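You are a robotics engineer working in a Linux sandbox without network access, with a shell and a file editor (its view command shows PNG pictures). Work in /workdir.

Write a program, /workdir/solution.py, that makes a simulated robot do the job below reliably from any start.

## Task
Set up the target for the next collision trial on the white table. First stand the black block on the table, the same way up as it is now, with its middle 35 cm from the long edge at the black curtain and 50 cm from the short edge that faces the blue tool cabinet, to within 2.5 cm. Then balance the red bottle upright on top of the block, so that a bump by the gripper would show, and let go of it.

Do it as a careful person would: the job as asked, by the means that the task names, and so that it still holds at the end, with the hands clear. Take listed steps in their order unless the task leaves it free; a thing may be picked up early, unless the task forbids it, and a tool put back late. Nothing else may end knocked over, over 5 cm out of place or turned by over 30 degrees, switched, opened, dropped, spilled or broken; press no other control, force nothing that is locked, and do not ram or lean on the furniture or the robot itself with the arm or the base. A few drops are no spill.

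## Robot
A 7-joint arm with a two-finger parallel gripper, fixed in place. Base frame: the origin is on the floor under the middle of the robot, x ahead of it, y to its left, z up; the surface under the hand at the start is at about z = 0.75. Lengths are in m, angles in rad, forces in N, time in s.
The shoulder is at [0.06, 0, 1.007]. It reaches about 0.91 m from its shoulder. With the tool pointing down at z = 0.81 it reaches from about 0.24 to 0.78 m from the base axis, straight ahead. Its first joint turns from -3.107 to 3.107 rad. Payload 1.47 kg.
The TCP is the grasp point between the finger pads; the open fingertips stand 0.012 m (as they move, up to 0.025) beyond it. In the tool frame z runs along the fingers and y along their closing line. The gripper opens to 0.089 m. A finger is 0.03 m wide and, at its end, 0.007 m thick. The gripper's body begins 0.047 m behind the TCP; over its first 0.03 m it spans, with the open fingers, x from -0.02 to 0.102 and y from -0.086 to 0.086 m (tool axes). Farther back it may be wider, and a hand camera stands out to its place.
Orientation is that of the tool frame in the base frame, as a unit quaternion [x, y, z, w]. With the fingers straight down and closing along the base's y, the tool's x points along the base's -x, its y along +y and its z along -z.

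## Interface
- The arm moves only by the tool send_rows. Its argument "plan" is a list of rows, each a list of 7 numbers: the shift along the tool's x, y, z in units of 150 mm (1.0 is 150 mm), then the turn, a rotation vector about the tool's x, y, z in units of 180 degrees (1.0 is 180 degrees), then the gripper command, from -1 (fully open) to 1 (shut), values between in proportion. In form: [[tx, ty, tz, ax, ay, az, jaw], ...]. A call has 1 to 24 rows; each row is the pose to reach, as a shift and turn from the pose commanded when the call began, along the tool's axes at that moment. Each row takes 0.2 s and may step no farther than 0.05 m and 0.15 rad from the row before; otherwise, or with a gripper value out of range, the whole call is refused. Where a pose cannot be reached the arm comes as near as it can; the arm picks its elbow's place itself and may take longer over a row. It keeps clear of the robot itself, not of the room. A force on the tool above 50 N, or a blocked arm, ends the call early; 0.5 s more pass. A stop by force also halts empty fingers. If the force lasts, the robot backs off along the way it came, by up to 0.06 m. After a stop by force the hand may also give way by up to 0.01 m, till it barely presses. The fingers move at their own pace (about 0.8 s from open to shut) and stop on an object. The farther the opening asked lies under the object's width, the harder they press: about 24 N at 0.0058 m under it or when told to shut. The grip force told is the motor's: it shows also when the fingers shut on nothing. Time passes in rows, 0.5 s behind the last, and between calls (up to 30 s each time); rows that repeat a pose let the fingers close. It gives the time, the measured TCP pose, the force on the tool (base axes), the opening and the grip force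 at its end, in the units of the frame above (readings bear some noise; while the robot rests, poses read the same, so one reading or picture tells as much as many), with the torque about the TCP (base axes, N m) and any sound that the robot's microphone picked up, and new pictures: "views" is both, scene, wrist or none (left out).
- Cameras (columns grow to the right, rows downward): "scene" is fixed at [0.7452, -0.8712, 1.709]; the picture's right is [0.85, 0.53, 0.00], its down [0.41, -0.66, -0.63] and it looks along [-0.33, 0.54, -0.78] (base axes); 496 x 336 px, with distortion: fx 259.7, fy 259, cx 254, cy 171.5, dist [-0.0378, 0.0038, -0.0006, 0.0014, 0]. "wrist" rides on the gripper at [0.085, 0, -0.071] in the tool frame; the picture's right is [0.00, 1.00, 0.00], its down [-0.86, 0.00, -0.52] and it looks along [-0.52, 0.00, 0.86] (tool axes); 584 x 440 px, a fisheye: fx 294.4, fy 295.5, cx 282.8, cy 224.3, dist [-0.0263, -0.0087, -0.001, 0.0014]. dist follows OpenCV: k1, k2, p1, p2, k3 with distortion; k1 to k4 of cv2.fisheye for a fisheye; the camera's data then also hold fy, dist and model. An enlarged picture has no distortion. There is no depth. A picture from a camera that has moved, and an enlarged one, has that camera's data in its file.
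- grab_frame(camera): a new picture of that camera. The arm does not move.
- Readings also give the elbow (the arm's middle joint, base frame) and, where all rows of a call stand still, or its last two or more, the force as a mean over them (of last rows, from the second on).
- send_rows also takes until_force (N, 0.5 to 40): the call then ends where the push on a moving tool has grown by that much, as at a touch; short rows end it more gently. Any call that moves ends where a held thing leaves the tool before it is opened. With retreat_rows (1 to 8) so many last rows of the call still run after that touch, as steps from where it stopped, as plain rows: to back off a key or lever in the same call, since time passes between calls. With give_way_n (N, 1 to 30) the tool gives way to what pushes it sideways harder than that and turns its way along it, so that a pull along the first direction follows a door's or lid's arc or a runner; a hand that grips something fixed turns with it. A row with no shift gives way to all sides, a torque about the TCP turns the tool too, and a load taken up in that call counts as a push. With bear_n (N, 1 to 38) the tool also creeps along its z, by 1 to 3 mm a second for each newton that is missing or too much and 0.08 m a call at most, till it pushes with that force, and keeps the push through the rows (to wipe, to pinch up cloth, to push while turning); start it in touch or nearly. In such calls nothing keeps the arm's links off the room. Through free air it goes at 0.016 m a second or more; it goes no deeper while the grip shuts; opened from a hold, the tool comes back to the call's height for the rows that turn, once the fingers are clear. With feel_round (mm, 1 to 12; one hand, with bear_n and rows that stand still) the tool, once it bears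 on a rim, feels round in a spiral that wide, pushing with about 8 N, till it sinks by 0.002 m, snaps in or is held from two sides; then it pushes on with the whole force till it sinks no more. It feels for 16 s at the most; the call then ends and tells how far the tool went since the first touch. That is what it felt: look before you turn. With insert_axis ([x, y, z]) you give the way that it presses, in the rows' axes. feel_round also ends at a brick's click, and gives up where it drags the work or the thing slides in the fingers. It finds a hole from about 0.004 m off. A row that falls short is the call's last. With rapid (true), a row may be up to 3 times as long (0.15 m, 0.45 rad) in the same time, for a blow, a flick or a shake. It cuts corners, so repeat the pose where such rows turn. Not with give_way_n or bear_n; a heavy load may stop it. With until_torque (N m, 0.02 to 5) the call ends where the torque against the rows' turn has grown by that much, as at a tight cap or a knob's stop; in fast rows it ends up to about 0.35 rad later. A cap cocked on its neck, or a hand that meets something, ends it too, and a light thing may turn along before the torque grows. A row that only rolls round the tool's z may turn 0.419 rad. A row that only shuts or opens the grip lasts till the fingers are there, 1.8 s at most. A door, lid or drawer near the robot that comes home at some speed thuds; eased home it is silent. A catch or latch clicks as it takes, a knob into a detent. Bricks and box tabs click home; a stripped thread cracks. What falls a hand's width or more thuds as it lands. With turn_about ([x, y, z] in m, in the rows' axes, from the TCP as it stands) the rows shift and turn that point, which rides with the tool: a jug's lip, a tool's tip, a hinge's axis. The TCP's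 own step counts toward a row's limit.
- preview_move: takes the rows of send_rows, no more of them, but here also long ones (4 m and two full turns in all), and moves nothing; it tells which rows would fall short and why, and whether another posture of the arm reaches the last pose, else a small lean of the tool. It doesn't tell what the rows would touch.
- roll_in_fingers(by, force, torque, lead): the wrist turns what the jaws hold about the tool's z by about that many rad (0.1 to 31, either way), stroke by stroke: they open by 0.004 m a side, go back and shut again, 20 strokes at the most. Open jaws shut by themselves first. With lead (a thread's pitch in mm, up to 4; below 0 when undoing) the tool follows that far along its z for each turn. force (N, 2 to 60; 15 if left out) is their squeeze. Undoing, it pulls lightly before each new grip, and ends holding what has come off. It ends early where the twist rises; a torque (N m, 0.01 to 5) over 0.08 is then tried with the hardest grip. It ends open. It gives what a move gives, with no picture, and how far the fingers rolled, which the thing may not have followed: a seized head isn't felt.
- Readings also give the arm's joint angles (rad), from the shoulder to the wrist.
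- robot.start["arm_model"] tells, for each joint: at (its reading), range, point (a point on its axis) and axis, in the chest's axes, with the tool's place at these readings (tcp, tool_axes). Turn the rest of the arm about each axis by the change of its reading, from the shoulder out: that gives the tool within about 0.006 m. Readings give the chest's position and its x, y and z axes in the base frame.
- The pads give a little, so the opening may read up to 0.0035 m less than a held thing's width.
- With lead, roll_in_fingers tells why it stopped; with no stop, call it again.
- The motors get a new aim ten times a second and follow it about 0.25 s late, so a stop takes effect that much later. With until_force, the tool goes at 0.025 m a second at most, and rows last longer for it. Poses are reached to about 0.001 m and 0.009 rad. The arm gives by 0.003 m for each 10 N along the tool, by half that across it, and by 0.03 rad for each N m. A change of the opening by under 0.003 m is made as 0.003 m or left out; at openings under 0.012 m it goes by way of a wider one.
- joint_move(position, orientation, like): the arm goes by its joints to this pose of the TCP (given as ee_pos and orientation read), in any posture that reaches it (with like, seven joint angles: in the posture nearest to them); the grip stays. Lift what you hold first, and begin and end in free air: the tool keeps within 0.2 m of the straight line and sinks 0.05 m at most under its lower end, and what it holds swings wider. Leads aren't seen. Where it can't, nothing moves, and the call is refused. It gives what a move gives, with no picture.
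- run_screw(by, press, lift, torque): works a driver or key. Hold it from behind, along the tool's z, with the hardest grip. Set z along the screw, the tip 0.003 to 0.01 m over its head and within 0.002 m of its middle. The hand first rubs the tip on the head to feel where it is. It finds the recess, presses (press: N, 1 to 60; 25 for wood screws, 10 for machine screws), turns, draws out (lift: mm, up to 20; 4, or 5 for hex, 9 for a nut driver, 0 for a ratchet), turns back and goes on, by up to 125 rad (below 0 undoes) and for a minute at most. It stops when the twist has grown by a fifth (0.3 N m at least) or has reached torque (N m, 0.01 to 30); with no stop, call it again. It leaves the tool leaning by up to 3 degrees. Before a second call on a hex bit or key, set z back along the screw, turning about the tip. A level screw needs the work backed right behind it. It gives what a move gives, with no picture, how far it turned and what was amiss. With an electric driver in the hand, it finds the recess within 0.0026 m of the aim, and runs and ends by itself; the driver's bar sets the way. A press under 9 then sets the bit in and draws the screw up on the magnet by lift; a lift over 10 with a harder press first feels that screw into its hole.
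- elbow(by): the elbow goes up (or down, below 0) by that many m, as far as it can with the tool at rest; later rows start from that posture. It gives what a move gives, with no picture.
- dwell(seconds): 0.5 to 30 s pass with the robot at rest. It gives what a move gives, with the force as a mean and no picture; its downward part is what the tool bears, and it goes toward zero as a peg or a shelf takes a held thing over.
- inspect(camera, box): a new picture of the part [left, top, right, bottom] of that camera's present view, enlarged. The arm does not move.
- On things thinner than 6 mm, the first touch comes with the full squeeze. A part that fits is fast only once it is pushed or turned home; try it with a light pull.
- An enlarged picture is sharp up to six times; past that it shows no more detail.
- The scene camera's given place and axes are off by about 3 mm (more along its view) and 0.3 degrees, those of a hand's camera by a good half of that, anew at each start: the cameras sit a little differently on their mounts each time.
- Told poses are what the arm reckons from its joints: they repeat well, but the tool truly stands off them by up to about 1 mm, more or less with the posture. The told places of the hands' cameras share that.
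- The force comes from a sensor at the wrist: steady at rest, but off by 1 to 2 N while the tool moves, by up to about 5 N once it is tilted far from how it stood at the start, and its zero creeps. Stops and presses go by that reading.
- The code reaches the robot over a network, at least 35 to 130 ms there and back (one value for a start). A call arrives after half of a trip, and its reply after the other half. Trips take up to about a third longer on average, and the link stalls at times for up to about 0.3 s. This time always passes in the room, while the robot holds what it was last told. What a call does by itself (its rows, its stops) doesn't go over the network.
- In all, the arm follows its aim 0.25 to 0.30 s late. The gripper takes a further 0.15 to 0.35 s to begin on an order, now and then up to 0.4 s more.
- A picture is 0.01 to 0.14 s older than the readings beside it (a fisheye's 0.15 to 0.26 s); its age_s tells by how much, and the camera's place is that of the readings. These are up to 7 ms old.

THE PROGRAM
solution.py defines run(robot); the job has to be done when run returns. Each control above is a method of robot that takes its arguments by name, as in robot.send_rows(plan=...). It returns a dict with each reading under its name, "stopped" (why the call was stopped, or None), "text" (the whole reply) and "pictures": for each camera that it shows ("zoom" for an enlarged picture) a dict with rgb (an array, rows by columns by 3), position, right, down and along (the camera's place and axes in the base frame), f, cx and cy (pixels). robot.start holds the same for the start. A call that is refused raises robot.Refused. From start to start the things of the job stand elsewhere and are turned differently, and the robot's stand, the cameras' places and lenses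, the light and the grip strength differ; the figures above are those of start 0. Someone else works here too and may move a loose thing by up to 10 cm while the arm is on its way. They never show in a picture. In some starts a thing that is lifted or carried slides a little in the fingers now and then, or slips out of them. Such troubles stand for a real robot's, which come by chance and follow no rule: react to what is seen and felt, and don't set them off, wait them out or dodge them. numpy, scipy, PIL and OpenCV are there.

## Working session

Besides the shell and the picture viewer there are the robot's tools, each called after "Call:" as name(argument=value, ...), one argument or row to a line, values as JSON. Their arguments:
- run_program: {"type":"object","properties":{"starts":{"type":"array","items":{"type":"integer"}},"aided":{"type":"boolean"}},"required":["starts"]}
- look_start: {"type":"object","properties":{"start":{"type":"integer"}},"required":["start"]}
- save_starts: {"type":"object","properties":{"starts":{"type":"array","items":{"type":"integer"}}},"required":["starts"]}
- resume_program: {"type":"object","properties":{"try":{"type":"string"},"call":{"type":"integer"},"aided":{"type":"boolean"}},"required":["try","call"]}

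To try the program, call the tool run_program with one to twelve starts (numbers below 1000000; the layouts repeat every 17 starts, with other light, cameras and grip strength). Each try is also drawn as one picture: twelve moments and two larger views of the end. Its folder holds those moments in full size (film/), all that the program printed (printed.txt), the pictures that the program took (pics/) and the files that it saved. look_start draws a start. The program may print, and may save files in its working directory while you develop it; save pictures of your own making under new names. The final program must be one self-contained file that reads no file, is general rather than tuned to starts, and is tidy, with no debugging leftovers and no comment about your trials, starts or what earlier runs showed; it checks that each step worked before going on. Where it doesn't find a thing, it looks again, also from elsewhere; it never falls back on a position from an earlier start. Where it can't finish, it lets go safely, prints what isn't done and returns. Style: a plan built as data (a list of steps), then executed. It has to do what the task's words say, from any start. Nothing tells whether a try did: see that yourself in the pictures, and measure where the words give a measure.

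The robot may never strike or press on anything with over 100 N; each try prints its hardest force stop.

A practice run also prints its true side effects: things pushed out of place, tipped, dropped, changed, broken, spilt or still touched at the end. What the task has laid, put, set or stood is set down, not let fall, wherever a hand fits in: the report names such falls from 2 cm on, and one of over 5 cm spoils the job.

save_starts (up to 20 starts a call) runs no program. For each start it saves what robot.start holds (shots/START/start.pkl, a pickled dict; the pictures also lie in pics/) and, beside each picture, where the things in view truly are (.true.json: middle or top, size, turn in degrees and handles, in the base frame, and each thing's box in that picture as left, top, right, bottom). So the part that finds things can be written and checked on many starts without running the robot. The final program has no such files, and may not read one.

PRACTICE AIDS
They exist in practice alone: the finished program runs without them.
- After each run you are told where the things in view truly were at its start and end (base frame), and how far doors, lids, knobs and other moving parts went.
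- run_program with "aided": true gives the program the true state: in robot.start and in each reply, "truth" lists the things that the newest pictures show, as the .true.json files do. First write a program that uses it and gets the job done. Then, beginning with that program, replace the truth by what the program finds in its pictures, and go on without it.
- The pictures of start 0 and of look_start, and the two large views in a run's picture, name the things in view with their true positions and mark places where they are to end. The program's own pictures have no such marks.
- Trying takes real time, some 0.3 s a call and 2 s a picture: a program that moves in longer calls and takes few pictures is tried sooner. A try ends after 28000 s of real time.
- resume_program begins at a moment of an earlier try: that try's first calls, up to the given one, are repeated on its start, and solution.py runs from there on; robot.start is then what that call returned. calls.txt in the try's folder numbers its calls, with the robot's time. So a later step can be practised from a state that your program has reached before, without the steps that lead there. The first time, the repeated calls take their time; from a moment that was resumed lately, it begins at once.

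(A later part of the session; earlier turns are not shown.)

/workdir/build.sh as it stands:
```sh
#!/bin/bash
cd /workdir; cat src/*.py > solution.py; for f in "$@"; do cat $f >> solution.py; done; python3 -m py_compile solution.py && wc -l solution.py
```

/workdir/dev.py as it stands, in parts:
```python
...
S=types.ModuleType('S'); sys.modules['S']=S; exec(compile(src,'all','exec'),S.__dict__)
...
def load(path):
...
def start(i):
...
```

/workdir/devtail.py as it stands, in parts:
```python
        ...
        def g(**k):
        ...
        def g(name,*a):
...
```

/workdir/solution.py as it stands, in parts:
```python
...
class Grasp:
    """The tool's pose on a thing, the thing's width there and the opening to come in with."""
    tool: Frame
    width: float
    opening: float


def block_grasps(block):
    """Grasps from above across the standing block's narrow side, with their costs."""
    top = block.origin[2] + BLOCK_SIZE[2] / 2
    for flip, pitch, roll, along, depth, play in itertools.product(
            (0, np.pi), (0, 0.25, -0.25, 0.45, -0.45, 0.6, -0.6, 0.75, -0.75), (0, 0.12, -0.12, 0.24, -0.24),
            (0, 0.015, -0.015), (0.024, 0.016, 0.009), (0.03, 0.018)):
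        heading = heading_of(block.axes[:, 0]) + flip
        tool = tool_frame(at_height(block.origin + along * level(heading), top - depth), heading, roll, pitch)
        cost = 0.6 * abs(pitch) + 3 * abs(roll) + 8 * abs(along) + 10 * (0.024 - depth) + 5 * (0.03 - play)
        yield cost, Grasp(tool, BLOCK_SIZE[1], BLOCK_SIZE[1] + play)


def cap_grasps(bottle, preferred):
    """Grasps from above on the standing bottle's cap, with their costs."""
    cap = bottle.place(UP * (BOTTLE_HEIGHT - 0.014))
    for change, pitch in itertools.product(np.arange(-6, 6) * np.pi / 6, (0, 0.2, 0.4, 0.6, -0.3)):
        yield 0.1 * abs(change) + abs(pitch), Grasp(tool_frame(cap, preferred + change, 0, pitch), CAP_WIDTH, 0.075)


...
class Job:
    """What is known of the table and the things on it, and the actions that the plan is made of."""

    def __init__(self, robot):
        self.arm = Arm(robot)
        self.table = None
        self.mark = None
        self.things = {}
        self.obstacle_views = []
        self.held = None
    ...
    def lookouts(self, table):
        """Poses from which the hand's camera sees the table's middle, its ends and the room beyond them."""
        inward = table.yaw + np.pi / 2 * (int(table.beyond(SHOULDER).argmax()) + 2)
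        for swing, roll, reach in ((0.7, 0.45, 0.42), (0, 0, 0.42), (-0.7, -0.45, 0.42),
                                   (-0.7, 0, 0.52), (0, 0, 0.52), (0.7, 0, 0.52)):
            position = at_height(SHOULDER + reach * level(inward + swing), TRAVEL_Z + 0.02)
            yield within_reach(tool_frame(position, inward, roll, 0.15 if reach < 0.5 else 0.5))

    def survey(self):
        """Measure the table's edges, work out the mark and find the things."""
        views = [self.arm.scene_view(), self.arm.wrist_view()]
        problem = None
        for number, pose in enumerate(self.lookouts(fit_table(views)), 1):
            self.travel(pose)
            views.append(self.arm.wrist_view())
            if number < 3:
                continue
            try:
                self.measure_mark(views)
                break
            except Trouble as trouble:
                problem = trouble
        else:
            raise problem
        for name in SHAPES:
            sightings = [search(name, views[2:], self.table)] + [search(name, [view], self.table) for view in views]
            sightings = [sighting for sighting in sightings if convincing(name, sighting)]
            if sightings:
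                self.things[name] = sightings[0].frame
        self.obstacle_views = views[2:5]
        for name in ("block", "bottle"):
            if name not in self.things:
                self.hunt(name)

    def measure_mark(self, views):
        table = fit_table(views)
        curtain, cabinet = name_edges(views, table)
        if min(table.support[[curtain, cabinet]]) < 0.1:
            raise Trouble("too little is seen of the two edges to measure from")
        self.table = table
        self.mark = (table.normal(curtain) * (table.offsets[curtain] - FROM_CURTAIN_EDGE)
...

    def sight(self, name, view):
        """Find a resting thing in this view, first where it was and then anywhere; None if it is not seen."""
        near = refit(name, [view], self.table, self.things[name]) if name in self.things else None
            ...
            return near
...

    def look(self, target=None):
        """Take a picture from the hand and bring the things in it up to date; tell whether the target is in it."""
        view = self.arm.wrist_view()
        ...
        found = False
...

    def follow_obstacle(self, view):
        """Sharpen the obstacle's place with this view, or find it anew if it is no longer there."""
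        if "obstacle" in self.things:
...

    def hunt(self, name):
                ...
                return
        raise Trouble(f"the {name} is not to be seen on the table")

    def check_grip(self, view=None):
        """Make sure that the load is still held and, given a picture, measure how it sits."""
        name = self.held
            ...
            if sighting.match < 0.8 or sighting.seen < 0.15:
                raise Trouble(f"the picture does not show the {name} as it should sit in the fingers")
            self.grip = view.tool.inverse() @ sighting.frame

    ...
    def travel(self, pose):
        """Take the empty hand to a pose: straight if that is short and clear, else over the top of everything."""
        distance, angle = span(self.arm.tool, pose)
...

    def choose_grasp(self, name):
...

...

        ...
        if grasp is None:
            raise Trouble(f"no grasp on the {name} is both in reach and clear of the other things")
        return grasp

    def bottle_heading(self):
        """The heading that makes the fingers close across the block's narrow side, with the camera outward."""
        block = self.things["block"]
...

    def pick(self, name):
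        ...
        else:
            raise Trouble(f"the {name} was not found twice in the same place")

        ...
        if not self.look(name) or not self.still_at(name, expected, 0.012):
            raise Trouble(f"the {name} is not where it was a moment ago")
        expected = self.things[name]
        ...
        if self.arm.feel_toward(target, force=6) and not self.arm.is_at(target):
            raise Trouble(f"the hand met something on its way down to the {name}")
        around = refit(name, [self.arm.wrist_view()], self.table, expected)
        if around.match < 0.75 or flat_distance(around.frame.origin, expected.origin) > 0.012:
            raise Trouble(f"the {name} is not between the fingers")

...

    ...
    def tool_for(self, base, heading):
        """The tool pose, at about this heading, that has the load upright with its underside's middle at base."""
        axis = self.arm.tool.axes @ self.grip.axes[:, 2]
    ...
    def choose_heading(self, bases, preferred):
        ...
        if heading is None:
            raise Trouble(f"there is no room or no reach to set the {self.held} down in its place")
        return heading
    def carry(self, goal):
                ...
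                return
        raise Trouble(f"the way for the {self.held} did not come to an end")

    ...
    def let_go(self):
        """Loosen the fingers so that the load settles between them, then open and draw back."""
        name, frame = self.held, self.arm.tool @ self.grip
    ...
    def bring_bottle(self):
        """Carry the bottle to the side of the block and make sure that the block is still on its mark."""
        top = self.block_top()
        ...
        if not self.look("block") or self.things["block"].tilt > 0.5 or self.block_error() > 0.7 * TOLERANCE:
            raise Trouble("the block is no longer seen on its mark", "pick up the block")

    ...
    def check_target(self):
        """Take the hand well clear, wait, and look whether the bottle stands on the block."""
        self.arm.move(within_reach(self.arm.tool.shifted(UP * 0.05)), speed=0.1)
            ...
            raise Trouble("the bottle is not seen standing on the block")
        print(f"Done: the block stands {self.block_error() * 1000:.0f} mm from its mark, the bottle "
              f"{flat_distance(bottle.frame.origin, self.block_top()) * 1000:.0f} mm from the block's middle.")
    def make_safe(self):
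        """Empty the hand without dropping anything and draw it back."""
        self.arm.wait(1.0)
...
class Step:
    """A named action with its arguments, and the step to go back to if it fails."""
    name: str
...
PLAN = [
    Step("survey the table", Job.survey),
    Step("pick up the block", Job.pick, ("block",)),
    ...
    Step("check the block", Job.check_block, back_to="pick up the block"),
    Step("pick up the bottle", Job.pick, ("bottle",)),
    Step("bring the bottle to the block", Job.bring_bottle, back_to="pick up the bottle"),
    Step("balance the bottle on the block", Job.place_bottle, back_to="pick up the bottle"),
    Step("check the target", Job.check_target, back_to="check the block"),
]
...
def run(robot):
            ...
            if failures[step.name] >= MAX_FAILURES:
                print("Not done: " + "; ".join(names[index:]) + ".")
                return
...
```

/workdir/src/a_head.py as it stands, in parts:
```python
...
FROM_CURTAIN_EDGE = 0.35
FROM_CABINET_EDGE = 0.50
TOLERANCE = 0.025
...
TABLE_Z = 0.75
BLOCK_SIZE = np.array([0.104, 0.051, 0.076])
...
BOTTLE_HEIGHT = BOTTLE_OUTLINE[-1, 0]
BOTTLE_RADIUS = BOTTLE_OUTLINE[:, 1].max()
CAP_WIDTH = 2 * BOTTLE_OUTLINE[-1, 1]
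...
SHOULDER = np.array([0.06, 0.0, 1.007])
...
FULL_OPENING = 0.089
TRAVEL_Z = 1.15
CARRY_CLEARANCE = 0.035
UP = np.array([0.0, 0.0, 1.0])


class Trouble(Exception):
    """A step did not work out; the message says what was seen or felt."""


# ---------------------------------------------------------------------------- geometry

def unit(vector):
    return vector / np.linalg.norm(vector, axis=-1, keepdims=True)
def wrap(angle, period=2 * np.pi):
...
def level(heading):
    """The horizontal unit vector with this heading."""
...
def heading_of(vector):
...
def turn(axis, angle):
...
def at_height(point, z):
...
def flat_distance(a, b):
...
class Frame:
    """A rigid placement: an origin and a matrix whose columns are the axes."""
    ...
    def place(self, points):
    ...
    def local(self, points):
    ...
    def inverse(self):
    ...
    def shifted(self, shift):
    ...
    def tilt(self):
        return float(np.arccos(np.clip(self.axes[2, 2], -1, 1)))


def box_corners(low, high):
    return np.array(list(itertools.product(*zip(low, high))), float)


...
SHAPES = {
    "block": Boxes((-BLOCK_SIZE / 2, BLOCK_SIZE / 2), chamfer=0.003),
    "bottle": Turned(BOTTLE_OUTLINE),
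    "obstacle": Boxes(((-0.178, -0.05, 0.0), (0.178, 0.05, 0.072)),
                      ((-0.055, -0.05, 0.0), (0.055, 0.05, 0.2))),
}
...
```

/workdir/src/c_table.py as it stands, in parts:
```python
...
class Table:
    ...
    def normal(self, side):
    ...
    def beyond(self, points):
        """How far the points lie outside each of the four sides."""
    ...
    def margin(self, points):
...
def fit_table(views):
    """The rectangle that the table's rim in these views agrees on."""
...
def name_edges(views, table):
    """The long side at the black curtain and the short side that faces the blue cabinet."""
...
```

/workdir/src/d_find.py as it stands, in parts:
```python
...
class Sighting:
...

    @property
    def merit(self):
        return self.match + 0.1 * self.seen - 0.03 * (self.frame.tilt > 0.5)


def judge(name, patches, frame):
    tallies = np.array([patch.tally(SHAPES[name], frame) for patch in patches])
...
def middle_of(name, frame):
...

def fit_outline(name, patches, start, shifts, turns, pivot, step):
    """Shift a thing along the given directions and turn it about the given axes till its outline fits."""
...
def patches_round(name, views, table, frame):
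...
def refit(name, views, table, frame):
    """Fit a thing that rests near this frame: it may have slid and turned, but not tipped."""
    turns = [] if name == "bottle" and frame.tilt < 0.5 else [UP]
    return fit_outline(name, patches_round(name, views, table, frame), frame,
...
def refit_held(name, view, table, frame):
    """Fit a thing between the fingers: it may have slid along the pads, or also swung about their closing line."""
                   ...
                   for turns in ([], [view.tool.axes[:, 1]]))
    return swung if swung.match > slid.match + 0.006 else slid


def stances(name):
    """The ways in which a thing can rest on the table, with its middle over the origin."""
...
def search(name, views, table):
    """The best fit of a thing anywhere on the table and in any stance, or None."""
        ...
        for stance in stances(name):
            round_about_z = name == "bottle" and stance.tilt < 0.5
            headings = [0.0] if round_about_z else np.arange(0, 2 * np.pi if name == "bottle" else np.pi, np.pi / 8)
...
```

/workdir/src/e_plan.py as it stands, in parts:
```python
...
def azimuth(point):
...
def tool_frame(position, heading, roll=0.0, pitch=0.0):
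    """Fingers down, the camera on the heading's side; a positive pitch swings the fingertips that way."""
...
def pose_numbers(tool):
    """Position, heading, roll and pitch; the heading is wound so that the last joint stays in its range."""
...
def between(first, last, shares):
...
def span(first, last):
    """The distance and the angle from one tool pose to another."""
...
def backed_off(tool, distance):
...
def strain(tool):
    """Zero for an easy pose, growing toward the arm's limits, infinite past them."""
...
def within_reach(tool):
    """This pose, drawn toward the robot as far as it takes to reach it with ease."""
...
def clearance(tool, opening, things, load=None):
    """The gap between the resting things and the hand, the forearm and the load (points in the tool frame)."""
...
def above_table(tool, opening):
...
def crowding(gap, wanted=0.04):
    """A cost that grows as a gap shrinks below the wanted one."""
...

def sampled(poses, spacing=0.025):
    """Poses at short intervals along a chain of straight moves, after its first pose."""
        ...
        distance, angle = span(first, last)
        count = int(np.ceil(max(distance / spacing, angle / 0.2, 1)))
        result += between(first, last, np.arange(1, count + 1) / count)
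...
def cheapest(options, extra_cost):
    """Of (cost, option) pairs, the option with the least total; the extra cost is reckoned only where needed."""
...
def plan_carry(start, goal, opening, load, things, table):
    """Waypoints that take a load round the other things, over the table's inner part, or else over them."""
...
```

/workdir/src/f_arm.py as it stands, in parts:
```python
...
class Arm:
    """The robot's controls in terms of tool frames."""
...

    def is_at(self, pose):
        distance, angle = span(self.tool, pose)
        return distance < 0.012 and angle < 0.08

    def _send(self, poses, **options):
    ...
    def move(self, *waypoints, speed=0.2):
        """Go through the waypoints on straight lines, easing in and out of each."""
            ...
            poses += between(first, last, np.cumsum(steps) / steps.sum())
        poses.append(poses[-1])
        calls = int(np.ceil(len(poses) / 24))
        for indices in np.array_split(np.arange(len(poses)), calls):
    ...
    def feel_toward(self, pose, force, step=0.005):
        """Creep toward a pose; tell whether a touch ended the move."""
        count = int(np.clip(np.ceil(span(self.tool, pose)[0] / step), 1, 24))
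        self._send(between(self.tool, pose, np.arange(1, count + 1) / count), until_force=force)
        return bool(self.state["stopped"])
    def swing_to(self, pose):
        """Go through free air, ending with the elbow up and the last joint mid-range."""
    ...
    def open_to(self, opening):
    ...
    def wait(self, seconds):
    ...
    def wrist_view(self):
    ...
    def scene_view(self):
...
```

```bash
cd /workdir; cat > t_d.py <<'E'
from dev import *
for i in range(17):
    if i==10: i=27
    try: T=start(i)[0].truth
    except Exception as e: print(i,e); continue
    tb=T['white table']; g=np.array(tb['top'])+S.turn(S.UP,np.radians(tb['yaw']-90))@[0.065,0.1,0]
    o=[]
    for n in ('block','drink bottle','cardboard obstacle'):
        if n in T: o.append(f"{n[:6]} {np.round(T[n]['centre'][:2],2)} d{S.flat_distance(np.array(T[n]['centre']),g):.2f}")
    print(i,np.round(g[:2],3),*o, [k for k in T if k not in('block','drink bottle','cardboard obstacle','white table')])
d=pickle.load(open('shots/0/start.pkl','rb'))
print(json.dumps(d['arm_model'])[:1500])
E
python3 t_d.py; cat runs/007_start4/printed.txt; grep -h '>>' runs/007*/log.txt
```

```text
0 [0.55 0.05] block [ 0.36 -0.38] d0.47 drink  [0.35 0.34] d0.35 cardbo [ 0.33 -0.01] d0.23 []
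1 [0.6 0.1] block [ 0.33 -0.48] d0.64 drink  [0.31 0.33] d0.37 cardbo [0.38 0.04] d0.23 ['drink bottle cap', 'cardboard flap']
2 [ 0.531 -0.389] block [ 0.08 -0.41] d0.45 drink  [0.52 0.01] d0.40 cardbo [ 0.3  -0.21] d0.29 ['cardboard flap', 'drink bottle cap']
3 [0.55 0.05] block [ 0.42 -0.42] d0.49 drink  [0.42 0.45] d0.42 cardbo [ 0.33 -0.16] d0.30 ['cardboard flap']
4 [ 0.46  -0.389] block [ 0.02 -0.55] d0.47 drink  [ 0.61 -0.08] d0.34 cardbo [ 0.2  -0.34] d0.27 ['drink bottle cap', 'cardboard flap']
5 [ 0.424 -0.424] block [ 0.12 -0.36] d0.31 drink  [ 0.52 -0.05] d0.39 cardbo [ 0.32 -0.22] d0.23 ['cardboard flap']
6 [0.6 0.1] block [ 0.42 -0.47] d0.59 drink  [0.32 0.56] d0.54 cardbo [0.38 0.1 ] d0.22 []
7 [0.55 0.1 ] block [ 0.51 -0.37] d0.47 drink  [0.54 0.38] d0.28 cardbo [0.36 0.07] d0.19 ['cardboard flap']
8 [ 0.425 -0.424] block [-0.02 -0.77] d0.56 drink  [ 0.5  -0.26] d0.18 cardbo [ 0.2  -0.34] d0.24 []
9 [ 0.495 -0.353] block [ 0.06 -0.38] d0.43 drink  [ 0.66 -0.04] d0.35 cardbo [ 0.39 -0.15] d0.23 []
27 [0.55 0.05] block [ 0.5  -0.51] d0.56 drink  [0.25 0.35] d0.43 cardbo [ 0.33 -0.07] d0.25 ['cardboard flap', 'drink bottle cap']
11 [0.6 0.1] block [ 0.41 -0.48] d0.61 drink  [0.4  0.24] d0.25 cardbo [ 0.38 -0.1 ] d0.30 ['cardboard flap', 'drink bottle cap']
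12 [0.55 0.05] block [ 0.25 -0.45] d0.58 drink  [0.32 0.28] d0.33 cardbo [ 0.33 -0.17] d0.31 ['cardboard flap']
13 [0.65 0.1 ] block [ 0.47 -0.5 ] d0.63 drink  [0.45 0.49] d0.44 cardbo [ 0.43 -0.09] d0.29 ['cardboard flap']
14 [ 0.46  -0.389] block [-0.   -0.56] d0.49 drink  [ 0.34 -0.09] d0.32 cardbo [ 0.17 -0.37] d0.29 ['cardboard flap']
15 [ 0.495 -0.424] block [ 0.18 -0.44] d0.32 drink  [ 0.6  -0.17] d0.28 cardbo [ 0.38 -0.23] d0.23 ['drink bottle cap', 'cardboard flap', 'depth camera']
16 [0.55 0.  ] block [ 0.34 -0.54] d0.58 drink  [0.53 0.28] d0.29 []
{"at": [-0.3475, -0.1946, -0.41626, 1.76418, -0.07837, 1.55614, 2.38534], "range": [[-3.05433, 3.05433], [-2.02458, 2.05949], [-3.05433, 3.05433], [-0.05236, 3.15905], [-3.05433, 3.05433], [-1.65806, 3.10669], [-3.05433, 3.05433]], "point": [[0.06, 0.0, 0.0], [0.06, 0.0, 0.0], [0.0067, 0.0193, 0.2875], [0.0438, -0.0167, 0.2968], [0.2897, -0.2567, 0.3689], [0.2897, -0.2567, 0.3689], [0.345, -0.3088, 0.2719]], "axis": [[0.0, 0.0, 1.0], [0.3405, 0.9402, 0.0], [-0.1818, 0.0659, 0.9811], [0.6845, 0.7248, 0.0782], [0.7278, -0.6856, -0.0149], [0.6857, 0.7279, -0.0002], [-0.0003, 0.0001, -1.0]], "slides": [false, false, false, false, false, false, false], "tcp": [0.345, -0.3088, 0.1221], "tool_axes": [[-1.0, -0.0007, 0.0003], [-0.0007, 1.0, 0.0001], [-0.0003, 0.0001, -1.0]]}
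[46.6] Could not stand the block on its mark: the move ended early (stopped in row 6: the held thing left the tool; the commanded pose is now the measured one).
[116.3] Done: the block stands 3 mm from its mark, the bottle 1 mm from the block's middle.
>> Could not check the block: the block is 16 mm off its mark or not standing.
>> Done: the block stands 3 mm from its mark, the bottle 3 mm from the block's middle.
>> Done: the block stands 7 mm from its mark, the bottle 3 mm from the block's middle.
>> Done: the block stands 3 mm from its mark, the bottle 2 mm from the block's middle.
>> Done: the block stands 3 mm from its mark, the bottle 4 mm from the block's middle.
>> Done: the block stands 2 mm from its mark, the bottle 1 mm from the block's middle.
>> Done: the block stands 3 mm from its mark, the bottle 4 mm from the block's middle.
>> Done: the block stands 3 mm from its mark, the bottle 4 mm from the block's middle.
>> Could not stand the block on its mark: the move ended early (stopped in row 6: the held thing left the tool; the commanded pose is now the measured one).
>> Done: the block stands 3 mm from its mark, the bottle 1 mm from the block's middle.
>> Done: the block stands 3 mm from its mark, the bottle 4 mm from the block's middle.
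>> Done: the block stands 2 mm from its mark, the bottle 1 mm from the block's middle.
>> Done: the block stands 5 mm from its mark, the bottle 3 mm from the block's middle.
>> Done: the block stands 1 mm from its mark, the bottle 3 mm from the block's middle.
```

```bash
cd /workdir; cp -r src src_v1; python3 - <<'E'
import re
p='src/a_head.py'; s=open(p).read()
s=s.replace("CARRY_CLEARANCE = 0.035\n","CARRY_CLEARANCE = 0.035\nMAX_SLIDE = 0.012\n")
open(p,'w').write(s)

p='src/d_find.py'; s=open(p).read()
s=s.replace("""    return swung if swung.match > slid.match + 0.006 else slid
""","""    swing = Rotation.from_matrix(swung.frame.axes @ frame.axes.T).magnitude()
    plain = swung.match > slid.match + 0.006 and (name == "bottle" or swing > 0.09)
    return swung if plain else slid
""")
s=s.replace('''def fit_outline(''','''def underside_of(name, frame):
    return frame.place(-UP * BLOCK_SIZE[2] / 2) if name == "block" else frame.origin


def standing_at(name, base, heading=0.0):
    """The frame of an upright thing whose underside's middle is at base."""
    return Frame(base + UP * BLOCK_SIZE[2] / 2 if name == "block" else base, turn(UP, heading))


def fit_outline(''',1)
open(p,'w').write(s)

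p='src/f_arm.py'; s=open(p).read()
s=s.replace('''    def is_at(self, pose):''','''    @property
    def heading(self):
        return pose_numbers(self.tool)[3]

    def is_at(self, pose):''')
s=s.replace('''        count = int(np.clip(np.ceil(span(self.tool, pose)[0] / step), 1, 24))
''','''        distance, angle = span(self.tool, pose)
        count = int(np.clip(np.ceil(max(distance / step, angle / 0.05)), 1, 24))
''')
open(p,'w').write(s)
E
cat > src/g_job.py <<'E'

# ---------------------------------------------------------------------------- grasps

@dataclass(frozen=True)
class Grasp:
    """The tool's pose on a thing, the thing's width there and the opening to come in with."""
    tool: Frame
    width: float
    opening: float


def block_grasps(block):
    """Grasps from above across the standing block's narrow side, with their costs."""
    top = block.origin[2] + BLOCK_SIZE[2] / 2
    for flip, pitch, roll, along, depth, play in itertools.product(
            (0, np.pi), (0, 0.25, -0.25, 0.45, -0.45, 0.6, -0.6, 0.75, -0.75), (0, 0.12, -0.12, 0.24, -0.24),
            (0, 0.015, -0.015), (0.024, 0.016, 0.009), (0.03, 0.018)):
        heading = heading_of(block.axes[:, 0]) + flip
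        tool = tool_frame(at_height(block.origin + along * level(heading), top - depth), heading, roll, pitch)
        cost = 0.6 * abs(pitch) + 3 * abs(roll) + 8 * abs(along) + 10 * (0.024 - depth) + 5 * (0.03 - play)
        yield cost, Grasp(tool, BLOCK_SIZE[1], BLOCK_SIZE[1] + play)


def cap_grasps(bottle, preferred):
    """Grasps from above on the standing bottle's cap, with their costs."""
    cap = bottle.place(UP * (BOTTLE_HEIGHT - 0.014))
    for change, pitch in itertools.product(np.arange(-6, 6) * np.pi / 6, (0, 0.2, 0.4, 0.6, -0.3)):
        yield 0.1 * abs(change) + abs(pitch), Grasp(tool_frame(cap, preferred + change, 0, pitch), CAP_WIDTH, 0.075)


def lying_cap_grasps(bottle):
    """Grasps on the lying bottle's cap. The more they lean out past its end, the less the hand has to lean later."""
    cap = bottle.place(UP * (BOTTLE_HEIGHT - 0.012))
    toward_base = heading_of(-bottle.axes[:, 2])
    for lean, opening in itertools.product(np.arange(0, 1.05, 0.2), (0.07, 0.055)):
        cost = abs(lean - 0.8) + 10 * (0.07 - opening)
        yield cost, Grasp(tool_frame(cap, toward_base, 0, lean), CAP_WIDTH, opening)
        yield cost + 0.3, Grasp(tool_frame(cap, toward_base + np.pi, 0, -lean), CAP_WIDTH, opening)


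# ---------------------------------------------------------------------------- the job

class Job:
    """What is known of the table and the things on it, and the actions that the plan is made of."""

    def __init__(self, robot):
        self.arm = Arm(robot)
        self.table = None
        self.mark = None
        self.things = {}
        self.obstacle_views = []
        self.held = None
        self.held_width = None
        self.grip = None
        self.first_grip = None

    # Looking.

    def lookouts(self, table):
        """Poses from which the hand's camera sees the table's middle, its ends and the room beyond them."""
        inward = table.yaw + np.pi / 2 * (int(table.beyond(SHOULDER).argmax()) + 2)
        for swing, roll, reach in ((0.7, 0.45, 0.42), (0, 0, 0.42), (-0.7, -0.45, 0.42),
                                   (-0.7, 0, 0.52), (0, 0, 0.52), (0.7, 0, 0.52)):
            position = at_height(SHOULDER + reach * level(inward + swing), TRAVEL_Z + 0.02)
            yield within_reach(tool_frame(position, inward, roll, 0.15 if reach < 0.5 else 0.5))

    def survey(self):
        """Measure the table's edges, work out the mark and find the things."""
        views = [self.arm.scene_view(), self.arm.wrist_view()]
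        problem = None
        for number, pose in enumerate(self.lookouts(fit_table(views)), 1):
            self.travel(pose)
            views.append(self.arm.wrist_view())
            if number < 3:
                continue
            try:
                self.measure_mark(views)
                break
            except Trouble as trouble:
                problem = trouble
        else:
            raise problem
        for name in SHAPES:
            sightings = (search(name, group, self.table) for group in [views[2:]] + [[view] for view in views])
            sighting = next((sighting for sighting in sightings if convincing(name, sighting)), None)
            if sighting:
                self.things[name] = sighting.frame
        self.obstacle_views = views[2:5]
        for name in ("block", "bottle"):
            if name not in self.things:
                self.hunt(name)

    def measure_mark(self, views):
        table = fit_table(views)
        curtain, cabinet = name_edges(views, table)
        if min(table.support[[curtain, cabinet]]) < 0.1:
            raise Trouble("too little is seen of the two edges to measure from")
        self.table = table
        self.mark = (table.normal(curtain) * (table.offsets[curtain] - FROM_CURTAIN_EDGE)
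                     + table.normal(cabinet) * (table.offsets[cabinet] - FROM_CABINET_EDGE) + UP * TABLE_Z)

    def sight(self, name, view):
        """Find a resting thing in this view, first where it was and then anywhere; None if it is not seen."""
        near = refit(name, [view], self.table, self.things[name]) if name in self.things else None
        if convincing(name, near) and near.match > 0.93:
            return near
        sightings = [sighting for sighting in (near, search(name, [view], self.table)) if convincing(name, sighting)]
        return max(sightings, key=lambda sighting: sighting.merit, default=None)

    def look(self, target=None):
        """Take a picture from the hand and bring the things in it up to date; tell whether the target is in it."""
        view = self.arm.wrist_view()
        self.follow_obstacle(view)
        found = False
        for name in ("block", "bottle"):
            if name == self.held:
                self.check_grip(view)
                continue
            sighting = self.sight(name, view)
            if sighting and (name == target or sighting.seen > 0.55 and sighting.match > 0.9
                             and (name not in self.things
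                                  or flat_distance(sighting.frame.origin, self.things[name].origin) > 0.02)):
                self.things[name] = sighting.frame
                found |= name == target
        return found

    def follow_obstacle(self, view):
        """Sharpen the obstacle's place with this view, or find it anew if it is no longer there."""
        if "obstacle" in self.things:
            frame = self.things["obstacle"]
            there = judge("obstacle", patches_round("obstacle", [view], self.table, frame), frame)
            if there.match > 0.68 and there.seen > 0.3:
                self.obstacle_views = self.obstacle_views[-3:] + [view]
                self.things["obstacle"] = refit("obstacle", self.obstacle_views, self.table, frame).frame
                return
        elsewhere = search("obstacle", [view], self.table)
        if convincing("obstacle", elsewhere) and elsewhere.seen > 0.55:
            self.things["obstacle"], self.obstacle_views = elsewhere.frame, [view]

    def hunt(self, name):
        """Look for a thing from high up, all over the table."""
        self.rise()
        if self.look(name):
            return
        for pose in self.lookouts(self.table):
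            self.travel(pose)
            if self.look(name):
                return
        sighting = self.sight(name, self.arm.scene_view())
        if sighting is None:
            raise Trouble(f"the {name} is not to be seen on the table")
        self.things[name] = sighting.frame

    def is_holding(self):
        return self.held is not None and abs(self.arm.opening - self.held_width) < 0.008

    def check_grip(self, view=None):
        """Make sure that the load is still held and, given a picture, measure how it sits."""
        name = self.held
        if not self.is_holding():
            raise Trouble(f"the {name} is not held: the fingers are {self.arm.opening * 1000:.0f} mm apart")
        if view is not None:
            sighting = refit_held(name, view, self.table, view.tool @ self.grip)
            if sighting.match < 0.8 or sighting.seen < 0.15:
                raise Trouble(f"the picture does not show the {name} as it should sit in the fingers")
            self.grip = view.tool.inverse() @ sighting.frame

    # Moving with an empty hand.

    def others(self, name):
        return {other: frame for other, frame in self.things.items() if other != name}

    def rise(self):
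        tool = self.arm.tool
        if tool.origin[2] < TRAVEL_Z - 0.02:
            clear = tool.shifted(UP * 0.05) if tool.axes[2, 2] < -0.98 else backed_off(tool, 0.05)
            self.arm.move(within_reach(clear), within_reach(Frame(at_height(clear.origin, TRAVEL_Z), tool.axes)))

    def travel(self, pose):
        """Take the empty hand to a pose: straight if that is short and clear, else over the top of everything."""
        distance, angle = span(self.arm.tool, pose)
        if distance < 0.15 and angle < 0.6 and all(clearance(tool, self.arm.opening, self.things) > 0.02
                                                   for tool in sampled([self.arm.tool, pose])):
            self.arm.move(pose)
            return
        self.rise()
        if pose.origin[2] >= TRAVEL_Z:
            self.arm.swing_to(pose)
        else:
            self.arm.swing_to(within_reach(Frame(at_height(pose.origin, TRAVEL_Z), pose.axes)))
            self.arm.move(pose)

    # Picking up.

    def bottle_heading(self):
        """The heading that makes the fingers close across the block's narrow side, with the camera outward."""
        block = self.things["block"]
        outward = azimuth(block.origin)
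        return outward + wrap(heading_of(block.axes[:, 0]) - outward, np.pi)

    def choose_grasp(self, name):
        thing, others = self.things[name], self.others(name)
        if name == "bottle":
            options = cap_grasps(thing, self.bottle_heading()) if thing.upright else lying_cap_grasps(thing)
        elif thing.upright:
            options = block_grasps(thing)
        else:
            raise Trouble("the block lies on its side")

        def trouble_with(grasp):
            cost = strain(grasp.tool) + strain(grasp.tool.shifted(UP * CARRY_CLEARANCE))
            if (np.isinf(cost) or above_table(grasp.tool, grasp.opening) < 0.005
                    or clearance(grasp.tool, grasp.opening, {name: thing}) < 0.004):
                return np.inf
            gap = min(clearance(backed_off(grasp.tool, back), grasp.opening, others) for back in (0, 0.03, 0.08))
            return np.inf if gap < 0.002 else cost + 1.5 * crowding(gap, 0.025)

        grasp = cheapest(options, trouble_with)
        if grasp is None:
            raise Trouble(f"no grasp on the {name} is both in reach and clear of the other things")
        return grasp

    def still_at(self, name, expected, slack):
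        now = self.things[name]
        return flat_distance(now.origin, expected.origin) < slack and now.upright == expected.upright

    def approach(self, name):
        """Bring the hand above a thing, following it till the picture from there shows it where it was expected."""
        for _ in range(5):
            expected = self.things[name]
            self.travel(within_reach(backed_off(self.choose_grasp(name).tool, 0.16 if name == "block" else 0.11)))
            if not self.look(name):
                self.hunt(name)
            elif self.still_at(name, expected, 0.025):
                return
        raise Trouble(f"the {name} was not found twice in the same place")

    def grasp(self, name):
        """Come down on a thing from just above it, looking again at each stage, then grip and lift it."""
        grasp = self.choose_grasp(name)
        expected = self.things[name]
        self.arm.open_to(grasp.opening)
        self.arm.move(within_reach(backed_off(grasp.tool, 0.07)))
        if not self.look(name) or not self.still_at(name, expected, 0.012):
            raise Trouble(f"the {name} is not where it was a moment ago")
        thing = self.things[name]
        target = thing @ expected.inverse() @ grasp.tool
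        self.arm.move(backed_off(target, 0.055))
        if self.arm.feel_toward(target, force=6) and not self.arm.is_at(target):
            raise Trouble(f"the hand met something on its way down to the {name}")
        around = refit(name, [self.arm.wrist_view()], self.table, thing)
        if around.match < 0.75 or flat_distance(around.frame.origin, thing.origin) > 0.012:
            raise Trouble(f"the {name} is not between the fingers")

        self.arm.open_to(0.0)
        self.held, self.held_width = name, grasp.width
        self.grip = self.first_grip = self.arm.tool.inverse() @ self.things.pop(name)
        self.check_grip()
        self.arm.move(self.arm.tool.shifted(UP * CARRY_CLEARANCE), speed=0.07)
        self.check_load()

    # Carrying and setting down.

    @property
    def load(self):
        return self.grip.place(SHAPES[self.held].skin)

    def check_load(self):
        """Look at the load and the way ahead; a load that has slid far has to be gripped anew."""
        self.check_grip()
        self.look()
        slide = np.linalg.norm(self.grip.inverse().origin - self.first_grip.inverse().origin)
        if slide > MAX_SLIDE:
            raise Trouble(f"the {self.held} has slid {slide * 1000:.0f} mm in the fingers")

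    def tool_for(self, base, heading):
        """The tool pose, at about this heading, that has the load upright with its underside's middle at base."""
        axis = self.arm.tool.axes @ self.grip.axes[:, 2]
        swing = np.cross(axis, UP)
        axes = turn(unit(swing + 1e-12), np.arctan2(np.linalg.norm(swing), axis[2])) @ self.arm.tool.axes
        axes = turn(UP, heading - pose_numbers(Frame(base, axes))[3]) @ axes
        return Frame(base - axes @ underside_of(self.held, self.grip), axes)

    def trouble_holding(self, tools, things):
        """A cost for passing through these poses with the load, or letting go of it there."""
        gap = min(clearance(tool, self.held_width + 0.03, things, self.load) for tool in tools)
        return np.inf if gap < 0.008 else max(map(strain, tools)) + 2 * crowding(gap)

    def choose_heading(self, base, preferred):
        """A heading with which the load can be lowered upright onto this place."""
        def trouble_with(heading):
            tools = [self.tool_for(base + UP * height, heading) for height in (0, CARRY_CLEARANCE)]
            return self.trouble_holding(tools, self.others("block"))

        heading = cheapest([(0.1 * abs(change), preferred + change) for change in np.arange(-12, 12) * np.pi / 12],
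                           trouble_with)
        if heading is None:
            raise Trouble(f"there is no room or no reach to set the {self.held} down in its place")
        return heading

    def carry(self, base, heading):
        """Carry the load to above a place on the table, feeling for any touch and looking after each stretch."""
        for _ in range(25):
            goal = self.tool_for(base + UP * CARRY_CLEARANCE, heading)
            if self.arm.is_at(goal):
                return
            route = plan_carry(self.arm.tool, goal, self.held_width, self.load, self.things, self.table)
            if route is None:
                raise Trouble(f"there is no clear way to carry the {self.held}")
            distance, angle = span(self.arm.tool, route[0])
            stretch = between(self.arm.tool, route[0], [1 / np.ceil(max(distance / 0.17, angle / 1.0))])[0]
            before = self.arm.force
            touched = self.arm.feel_toward(stretch, force=2.5, step=0.02)
            self.check_load()
            if touched and np.linalg.norm(self.arm.force - before) > 2.5:
                raise Trouble(f"the hand or the {self.held} met something on the way")
        raise Trouble(f"the way for the {self.held} did not come to an end")

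    def set_down(self, base, heading):
        """Bring the load upright to just over a place, lower it and let go."""
        self.arm.move(self.tool_for(base + UP * 0.008, heading), speed=0.05)
        self.check_grip()
        self.lower_to(base[2])
        self.let_go(base[2])

    def lower_to(self, surface):
        """Sink straight down till the load is felt to rest at about this height."""
        resting = self.arm.tool.shifted(UP * (surface - self.arm.tool.place(self.load)[:, 2].min()))
        for _ in range(3):
            touched = self.arm.feel_toward(resting.shifted(-UP * 0.015), force=3, step=0.002)
            self.check_grip()
            if not touched:
                self.arm.move(resting.shifted(UP * 0.02), speed=0.05)
                raise Trouble(f"nothing was felt under the {self.held}")
            if self.arm.tool.origin[2] < resting.origin[2] + 0.005 or self.arm.force[2] > 3:
                return

    def let_go(self, surface):
        """Loosen the fingers so that the load settles between them, then open and draw back."""
        self.note_released(surface)
        self.arm.open_to(self.held_width + 0.006)
        self.arm.wait(0.5)
        self.arm.open_to(self.held_width + 0.03)
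        self.arm.move(within_reach(backed_off(self.arm.tool, 0.07)), speed=0.08)

    def note_released(self, surface):
        """Expect the load to rest right under where it hung."""
        name, frame = self.held, self.arm.tool @ self.grip
        self.held = None
        if frame.upright or name == "block":
            base = at_height(underside_of(name, frame), surface)
            self.things[name] = standing_at(name, base, heading_of(frame.axes[:, 0]))
        else:
            middle = at_height(middle_of(name, frame), 0)
            self.things[name] = Frame(middle, turn(UP, heading_of(frame.axes[:, 2]))) @ stances(name)[1]

    def stand_up(self):
        """Swing the lying bottle, held by its cap, upright with its base kept low, and stand it on the table."""
        start = self.arm.tool

        def path_to(base, heading):
            tools = sampled([start, self.tool_for(base, heading)], 0.02)
            return [tool.shifted(UP * (TABLE_Z + CARRY_CLEARANCE - tool.place(self.load)[:, 2].min())) for tool in tools]

        spots = [at_height(start.origin + (dx, dy, 0), TABLE_Z)
                 for dx, dy in itertools.product(np.arange(-0.2, 0.21, 0.1), repeat=2)]
        options = [(flat_distance(start.origin, spot) + 0.2 * abs(change) + crowding(self.table.margin(spot), 0.2),
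                    (spot, self.arm.heading + change))
                   for spot in spots if self.table.margin(spot) > 0.08 and flat_distance(spot, SHOULDER) < 0.66
                   for change in np.arange(-4, 5) * np.pi / 6]
        choice = cheapest(options, lambda option: self.trouble_holding(path_to(*option), self.things))
        if choice is None:
            raise Trouble("there is no room or no reach to stand the bottle up")
        self.arm.follow(path_to(*choice))
        self.check_grip(self.arm.wrist_view())
        self.set_down(*choice)

    # The steps of the task.

    def block_error(self):
        return flat_distance(self.things["block"].origin, self.mark)

    def block_top(self):
        return self.things["block"].origin + UP * BLOCK_SIZE[2] / 2

    def pick(self, name):
        self.approach(name)
        if not self.things[name].upright:
            self.grasp(name)
            self.stand_up()
            self.approach(name)
        self.grasp(name)
        if not (self.arm.tool @ self.grip).upright:
            raise Trouble(f"the {name} is not upright in the fingers")

    def clear_mark(self):
        """Stand the bottle aside if it leaves no room for the block at the mark."""
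        if SHAPES["bottle"].distance(self.things["bottle"].local(self.mark)) > 0.11:
            return
        self.pick("bottle")
        spots = [self.mark + 0.2 * level(angle) for angle in np.arange(12) * np.pi / 6]
        spot = self.choose_spot([(0.0, spot) for spot in spots], self.arm.heading)
        self.carry(spot, self.arm.heading)
        self.set_down(spot, self.arm.heading)

    def choose_spot(self, options, heading):
        """Of these (cost, place) pairs, a place near by where the load could be stood on the table."""
        def trouble_with(spot):
            tools = [self.tool_for(spot + UP * height, heading) for height in (0, 0.1)]
            return flat_distance(self.arm.tool.origin, spot) + self.trouble_holding(tools, self.things)

        spot = cheapest([option for option in options if self.table.margin(option[1]) > 0.08], trouble_with)
        if spot is None:
            raise Trouble(f"there is no room on the table for the {self.held}")
        return spot

    def place_block(self):
        heading = self.choose_heading(self.mark, self.arm.heading)
        self.carry(self.mark, heading)
        self.set_down(self.mark, heading)

    def check_block(self):
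        self.travel(within_reach(tool_frame(self.things["block"].origin + UP * 0.2, self.bottle_heading())))
        if not self.look("block"):
            self.hunt("block")
        self.insist_on_mark(TOLERANCE / 2)

    def insist_on_mark(self, slack):
        if not self.things["block"].upright:
            raise BlockAmiss("the block lies on its side")
        if self.block_error() > slack:
            raise BlockAmiss(f"the block is {self.block_error() * 1000:.0f} mm from its mark")

    def bring_bottle(self):
        """Carry the bottle to the side of the block and make sure that the block is still on its mark."""
        heading = self.choose_heading(self.block_top(), self.bottle_heading())
        beside = [(cost, at_height(self.block_top() + 0.12 * level(heading + side * angle), TABLE_Z))
                  for cost, angle in ((0.0, np.pi / 2), (0.1, 2.1), (0.1, 1.0)) for side in (1, -1)]
        self.carry(self.choose_spot(beside, heading), heading)
        if not self.look("block"):
            raise BlockAmiss("the block is no longer seen on its mark")
        self.insist_on_mark(0.7 * TOLERANCE)

    def place_bottle(self):
        heading = self.arm.heading
        over = self.tool_for(self.block_top() + UP * 0.018, heading)
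        self.arm.move(Frame(at_height(self.arm.tool.origin, over.origin[2]), over.axes), over, speed=0.1)
        self.check_grip(self.arm.wrist_view())
        self.set_down(self.block_top(), heading)

    def check_target(self):
        """Take the hand well clear, wait, and look whether the bottle stands on the block."""
        self.arm.move(within_reach(self.arm.tool.shifted(UP * 0.05)), speed=0.1)
        self.arm.wait(1.5)
        if not self.look("bottle"):
            self.hunt("bottle")
        bottle = self.things["bottle"]
        offset = flat_distance(bottle.origin, self.block_top())
        if not bottle.upright or offset > 0.02 or bottle.origin[2] < self.block_top()[2] - 0.01:
            raise Trouble("the bottle does not stand on the middle of the block")
        self.insist_on_mark(TOLERANCE)
        print(f"Done: the block stands {self.block_error() * 1000:.0f} mm from its mark, "
              f"the bottle {offset * 1000:.0f} mm from the block's middle.")

    # After a failed step.

    def put_back(self):
        """Set the load down where it hangs: on the block if it is well over that, else on the table."""
        frame = self.arm.tool @ self.grip
        base = underside_of(self.held, frame)
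        surface = TABLE_Z
        if self.held == "bottle" and frame.upright:
            block = self.things["block"]
            if flat_distance(base, block.origin) < 0.015:
                surface = self.block_top()[2]
            elif SHAPES["block"].distance(block.local(at_height(base, block.origin[2]))) < BOTTLE_RADIUS + 0.005:
                away = at_height(block.origin + 0.11 * level(heading_of(base - block.origin)), base[2])
                self.arm.move(self.arm.tool.shifted(away - base), speed=0.05)
            elif frame.tilt > 0.06:
                self.arm.move(self.tool_for(at_height(base, TABLE_Z + 0.008), self.arm.heading), speed=0.05)
        self.lower_to(surface)
        self.let_go(surface)

    def make_safe(self):
        """Empty the hand without dropping anything and draw it back."""
        self.arm.wait(1.0)
        if self.is_holding():
            self.put_back()
        else:
            if self.held:
                self.note_released(TABLE_Z)
            if self.arm.tool.origin[2] < TRAVEL_Z - 0.02:
                self.arm.move(within_reach(backed_off(self.arm.tool, 0.07)), speed=0.1)
        self.arm.open_to(FULL_OPENING)


def convincing(name, sighting):
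    return sighting is not None and sighting.seen > 0.3 and sighting.match > (0.75 if name == "obstacle" else 0.82)


# ---------------------------------------------------------------------------- the plan

@dataclass(frozen=True)
class Step:
    """A named action with its arguments, and the step to go back to if it fails."""
    name: str
    action: object
    arguments: tuple = ()
    back_to: str = ""


FIRST_BLOCK_STEP = "make room at the mark"
PLAN = [
    Step("survey the table", Job.survey),
    Step(FIRST_BLOCK_STEP, Job.clear_mark),
    Step("pick up the block", Job.pick, ("block",)),
    Step("stand the block on its mark", Job.place_block, back_to=FIRST_BLOCK_STEP),
    Step("check the block", Job.check_block),
    Step("pick up the bottle", Job.pick, ("bottle",)),
    Step("bring the bottle to the block", Job.bring_bottle, back_to="pick up the bottle"),
    Step("balance the bottle on the block", Job.place_bottle, back_to="pick up the bottle"),
    Step("check the target", Job.check_target, back_to="pick up the bottle"),
]
MAX_FAILURES = 5


def attempt(robot, description, action, *arguments):
    """Do one action; if it fails, say so and return the trouble."""
    try:
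        action(*arguments)
    except (Trouble, robot.Refused) as trouble:
        print(f"Could not {description}: {trouble}.")
        return trouble
    return None


def run(robot):
    job = Job(robot)
    names = [step.name for step in PLAN]
    failures = dict.fromkeys(names, 0)
    index = 0
    while index < len(PLAN):
        step = PLAN[index]
        trouble = attempt(robot, step.name, step.action, job, *step.arguments)
        if trouble is None:
            index += 1
            continue
        failures[step.name] += 1
        safe = any(attempt(robot, "free the hand", job.make_safe) is None for _ in range(3))
        index = names.index(FIRST_BLOCK_STEP if isinstance(trouble, BlockAmiss) else step.back_to or step.name)
        if failures[step.name] >= MAX_FAILURES or not safe:
            print("Not done: " + "; ".join(names[index:]) + ".")
            return
E
python3 - <<'E'
p='/workdir/src/a_head.py'; s=open(p).read()
s=s.replace('''    """A step did not work out; the message says what was seen or felt."""
''','''    """A step did not work out; the message says what was seen or felt."""


class BlockAmiss(Trouble):
    """The block does not stand on its mark and has to be placed again."""
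''')
s=s.replace('''        return float(np.arccos(np.clip(self.axes[2, 2], -1, 1)))
''','''        return float(np.arccos(np.clip(self.axes[2, 2], -1, 1)))

    @property
    def upright(self):
        return self.tilt < 0.6
''')
open(p,'w').write(s)
p='/workdir/src/d_find.py'; s=open(p).read()
s=s.replace("0.03 * (self.frame.tilt > 0.5)","0.03 * (not self.frame.upright)").replace("frame.tilt < 0.5","frame.upright").replace("stance.tilt < 0.5","stance.upright")
open(p,'w').write(s)
p='/workdir/src/f_arm.py'; s=open(p).read()
s=s.replace('''    @property
    def heading(self):''','''    @property
    def force(self):
        return np.array(self.state["force"], float)

    @property
    def heading(self):''')
s=s.replace('''        poses.append(poses[-1])
        calls =''','''        self.follow(poses)

    def follow(self, poses):
        """Go through the poses, one row each."""
        poses = poses + poses[-1:]
        calls =''')
open(p,'w').write(s)
p='/workdir/src/e_plan.py'; s=open(p).read()
s=s.replace("def sampled(poses, spacing=0.025):","def sampled(poses, spacing=0.025, turning=0.2):").replace("angle / 0.2, 1)","angle / turning, 1)")
open(p,'w').write(s)
p='/workdir/src/g_job.py'; s=open(p).read()
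s=s.replace('''        def path_to(base, heading):
            tools = sampled([start, self.tool_for(base, heading)], 0.02)''','''        def path_to(base, heading, *fineness):
            tools = sampled([start, self.tool_for(base, heading)], *fineness)''').replace("self.arm.follow(path_to(*choice))","self.arm.follow(path_to(*choice, 0.012, 0.06))")
open(p,'w').write(s)
E
./build.sh devtail.py
```

```text
1412 solution.py
```

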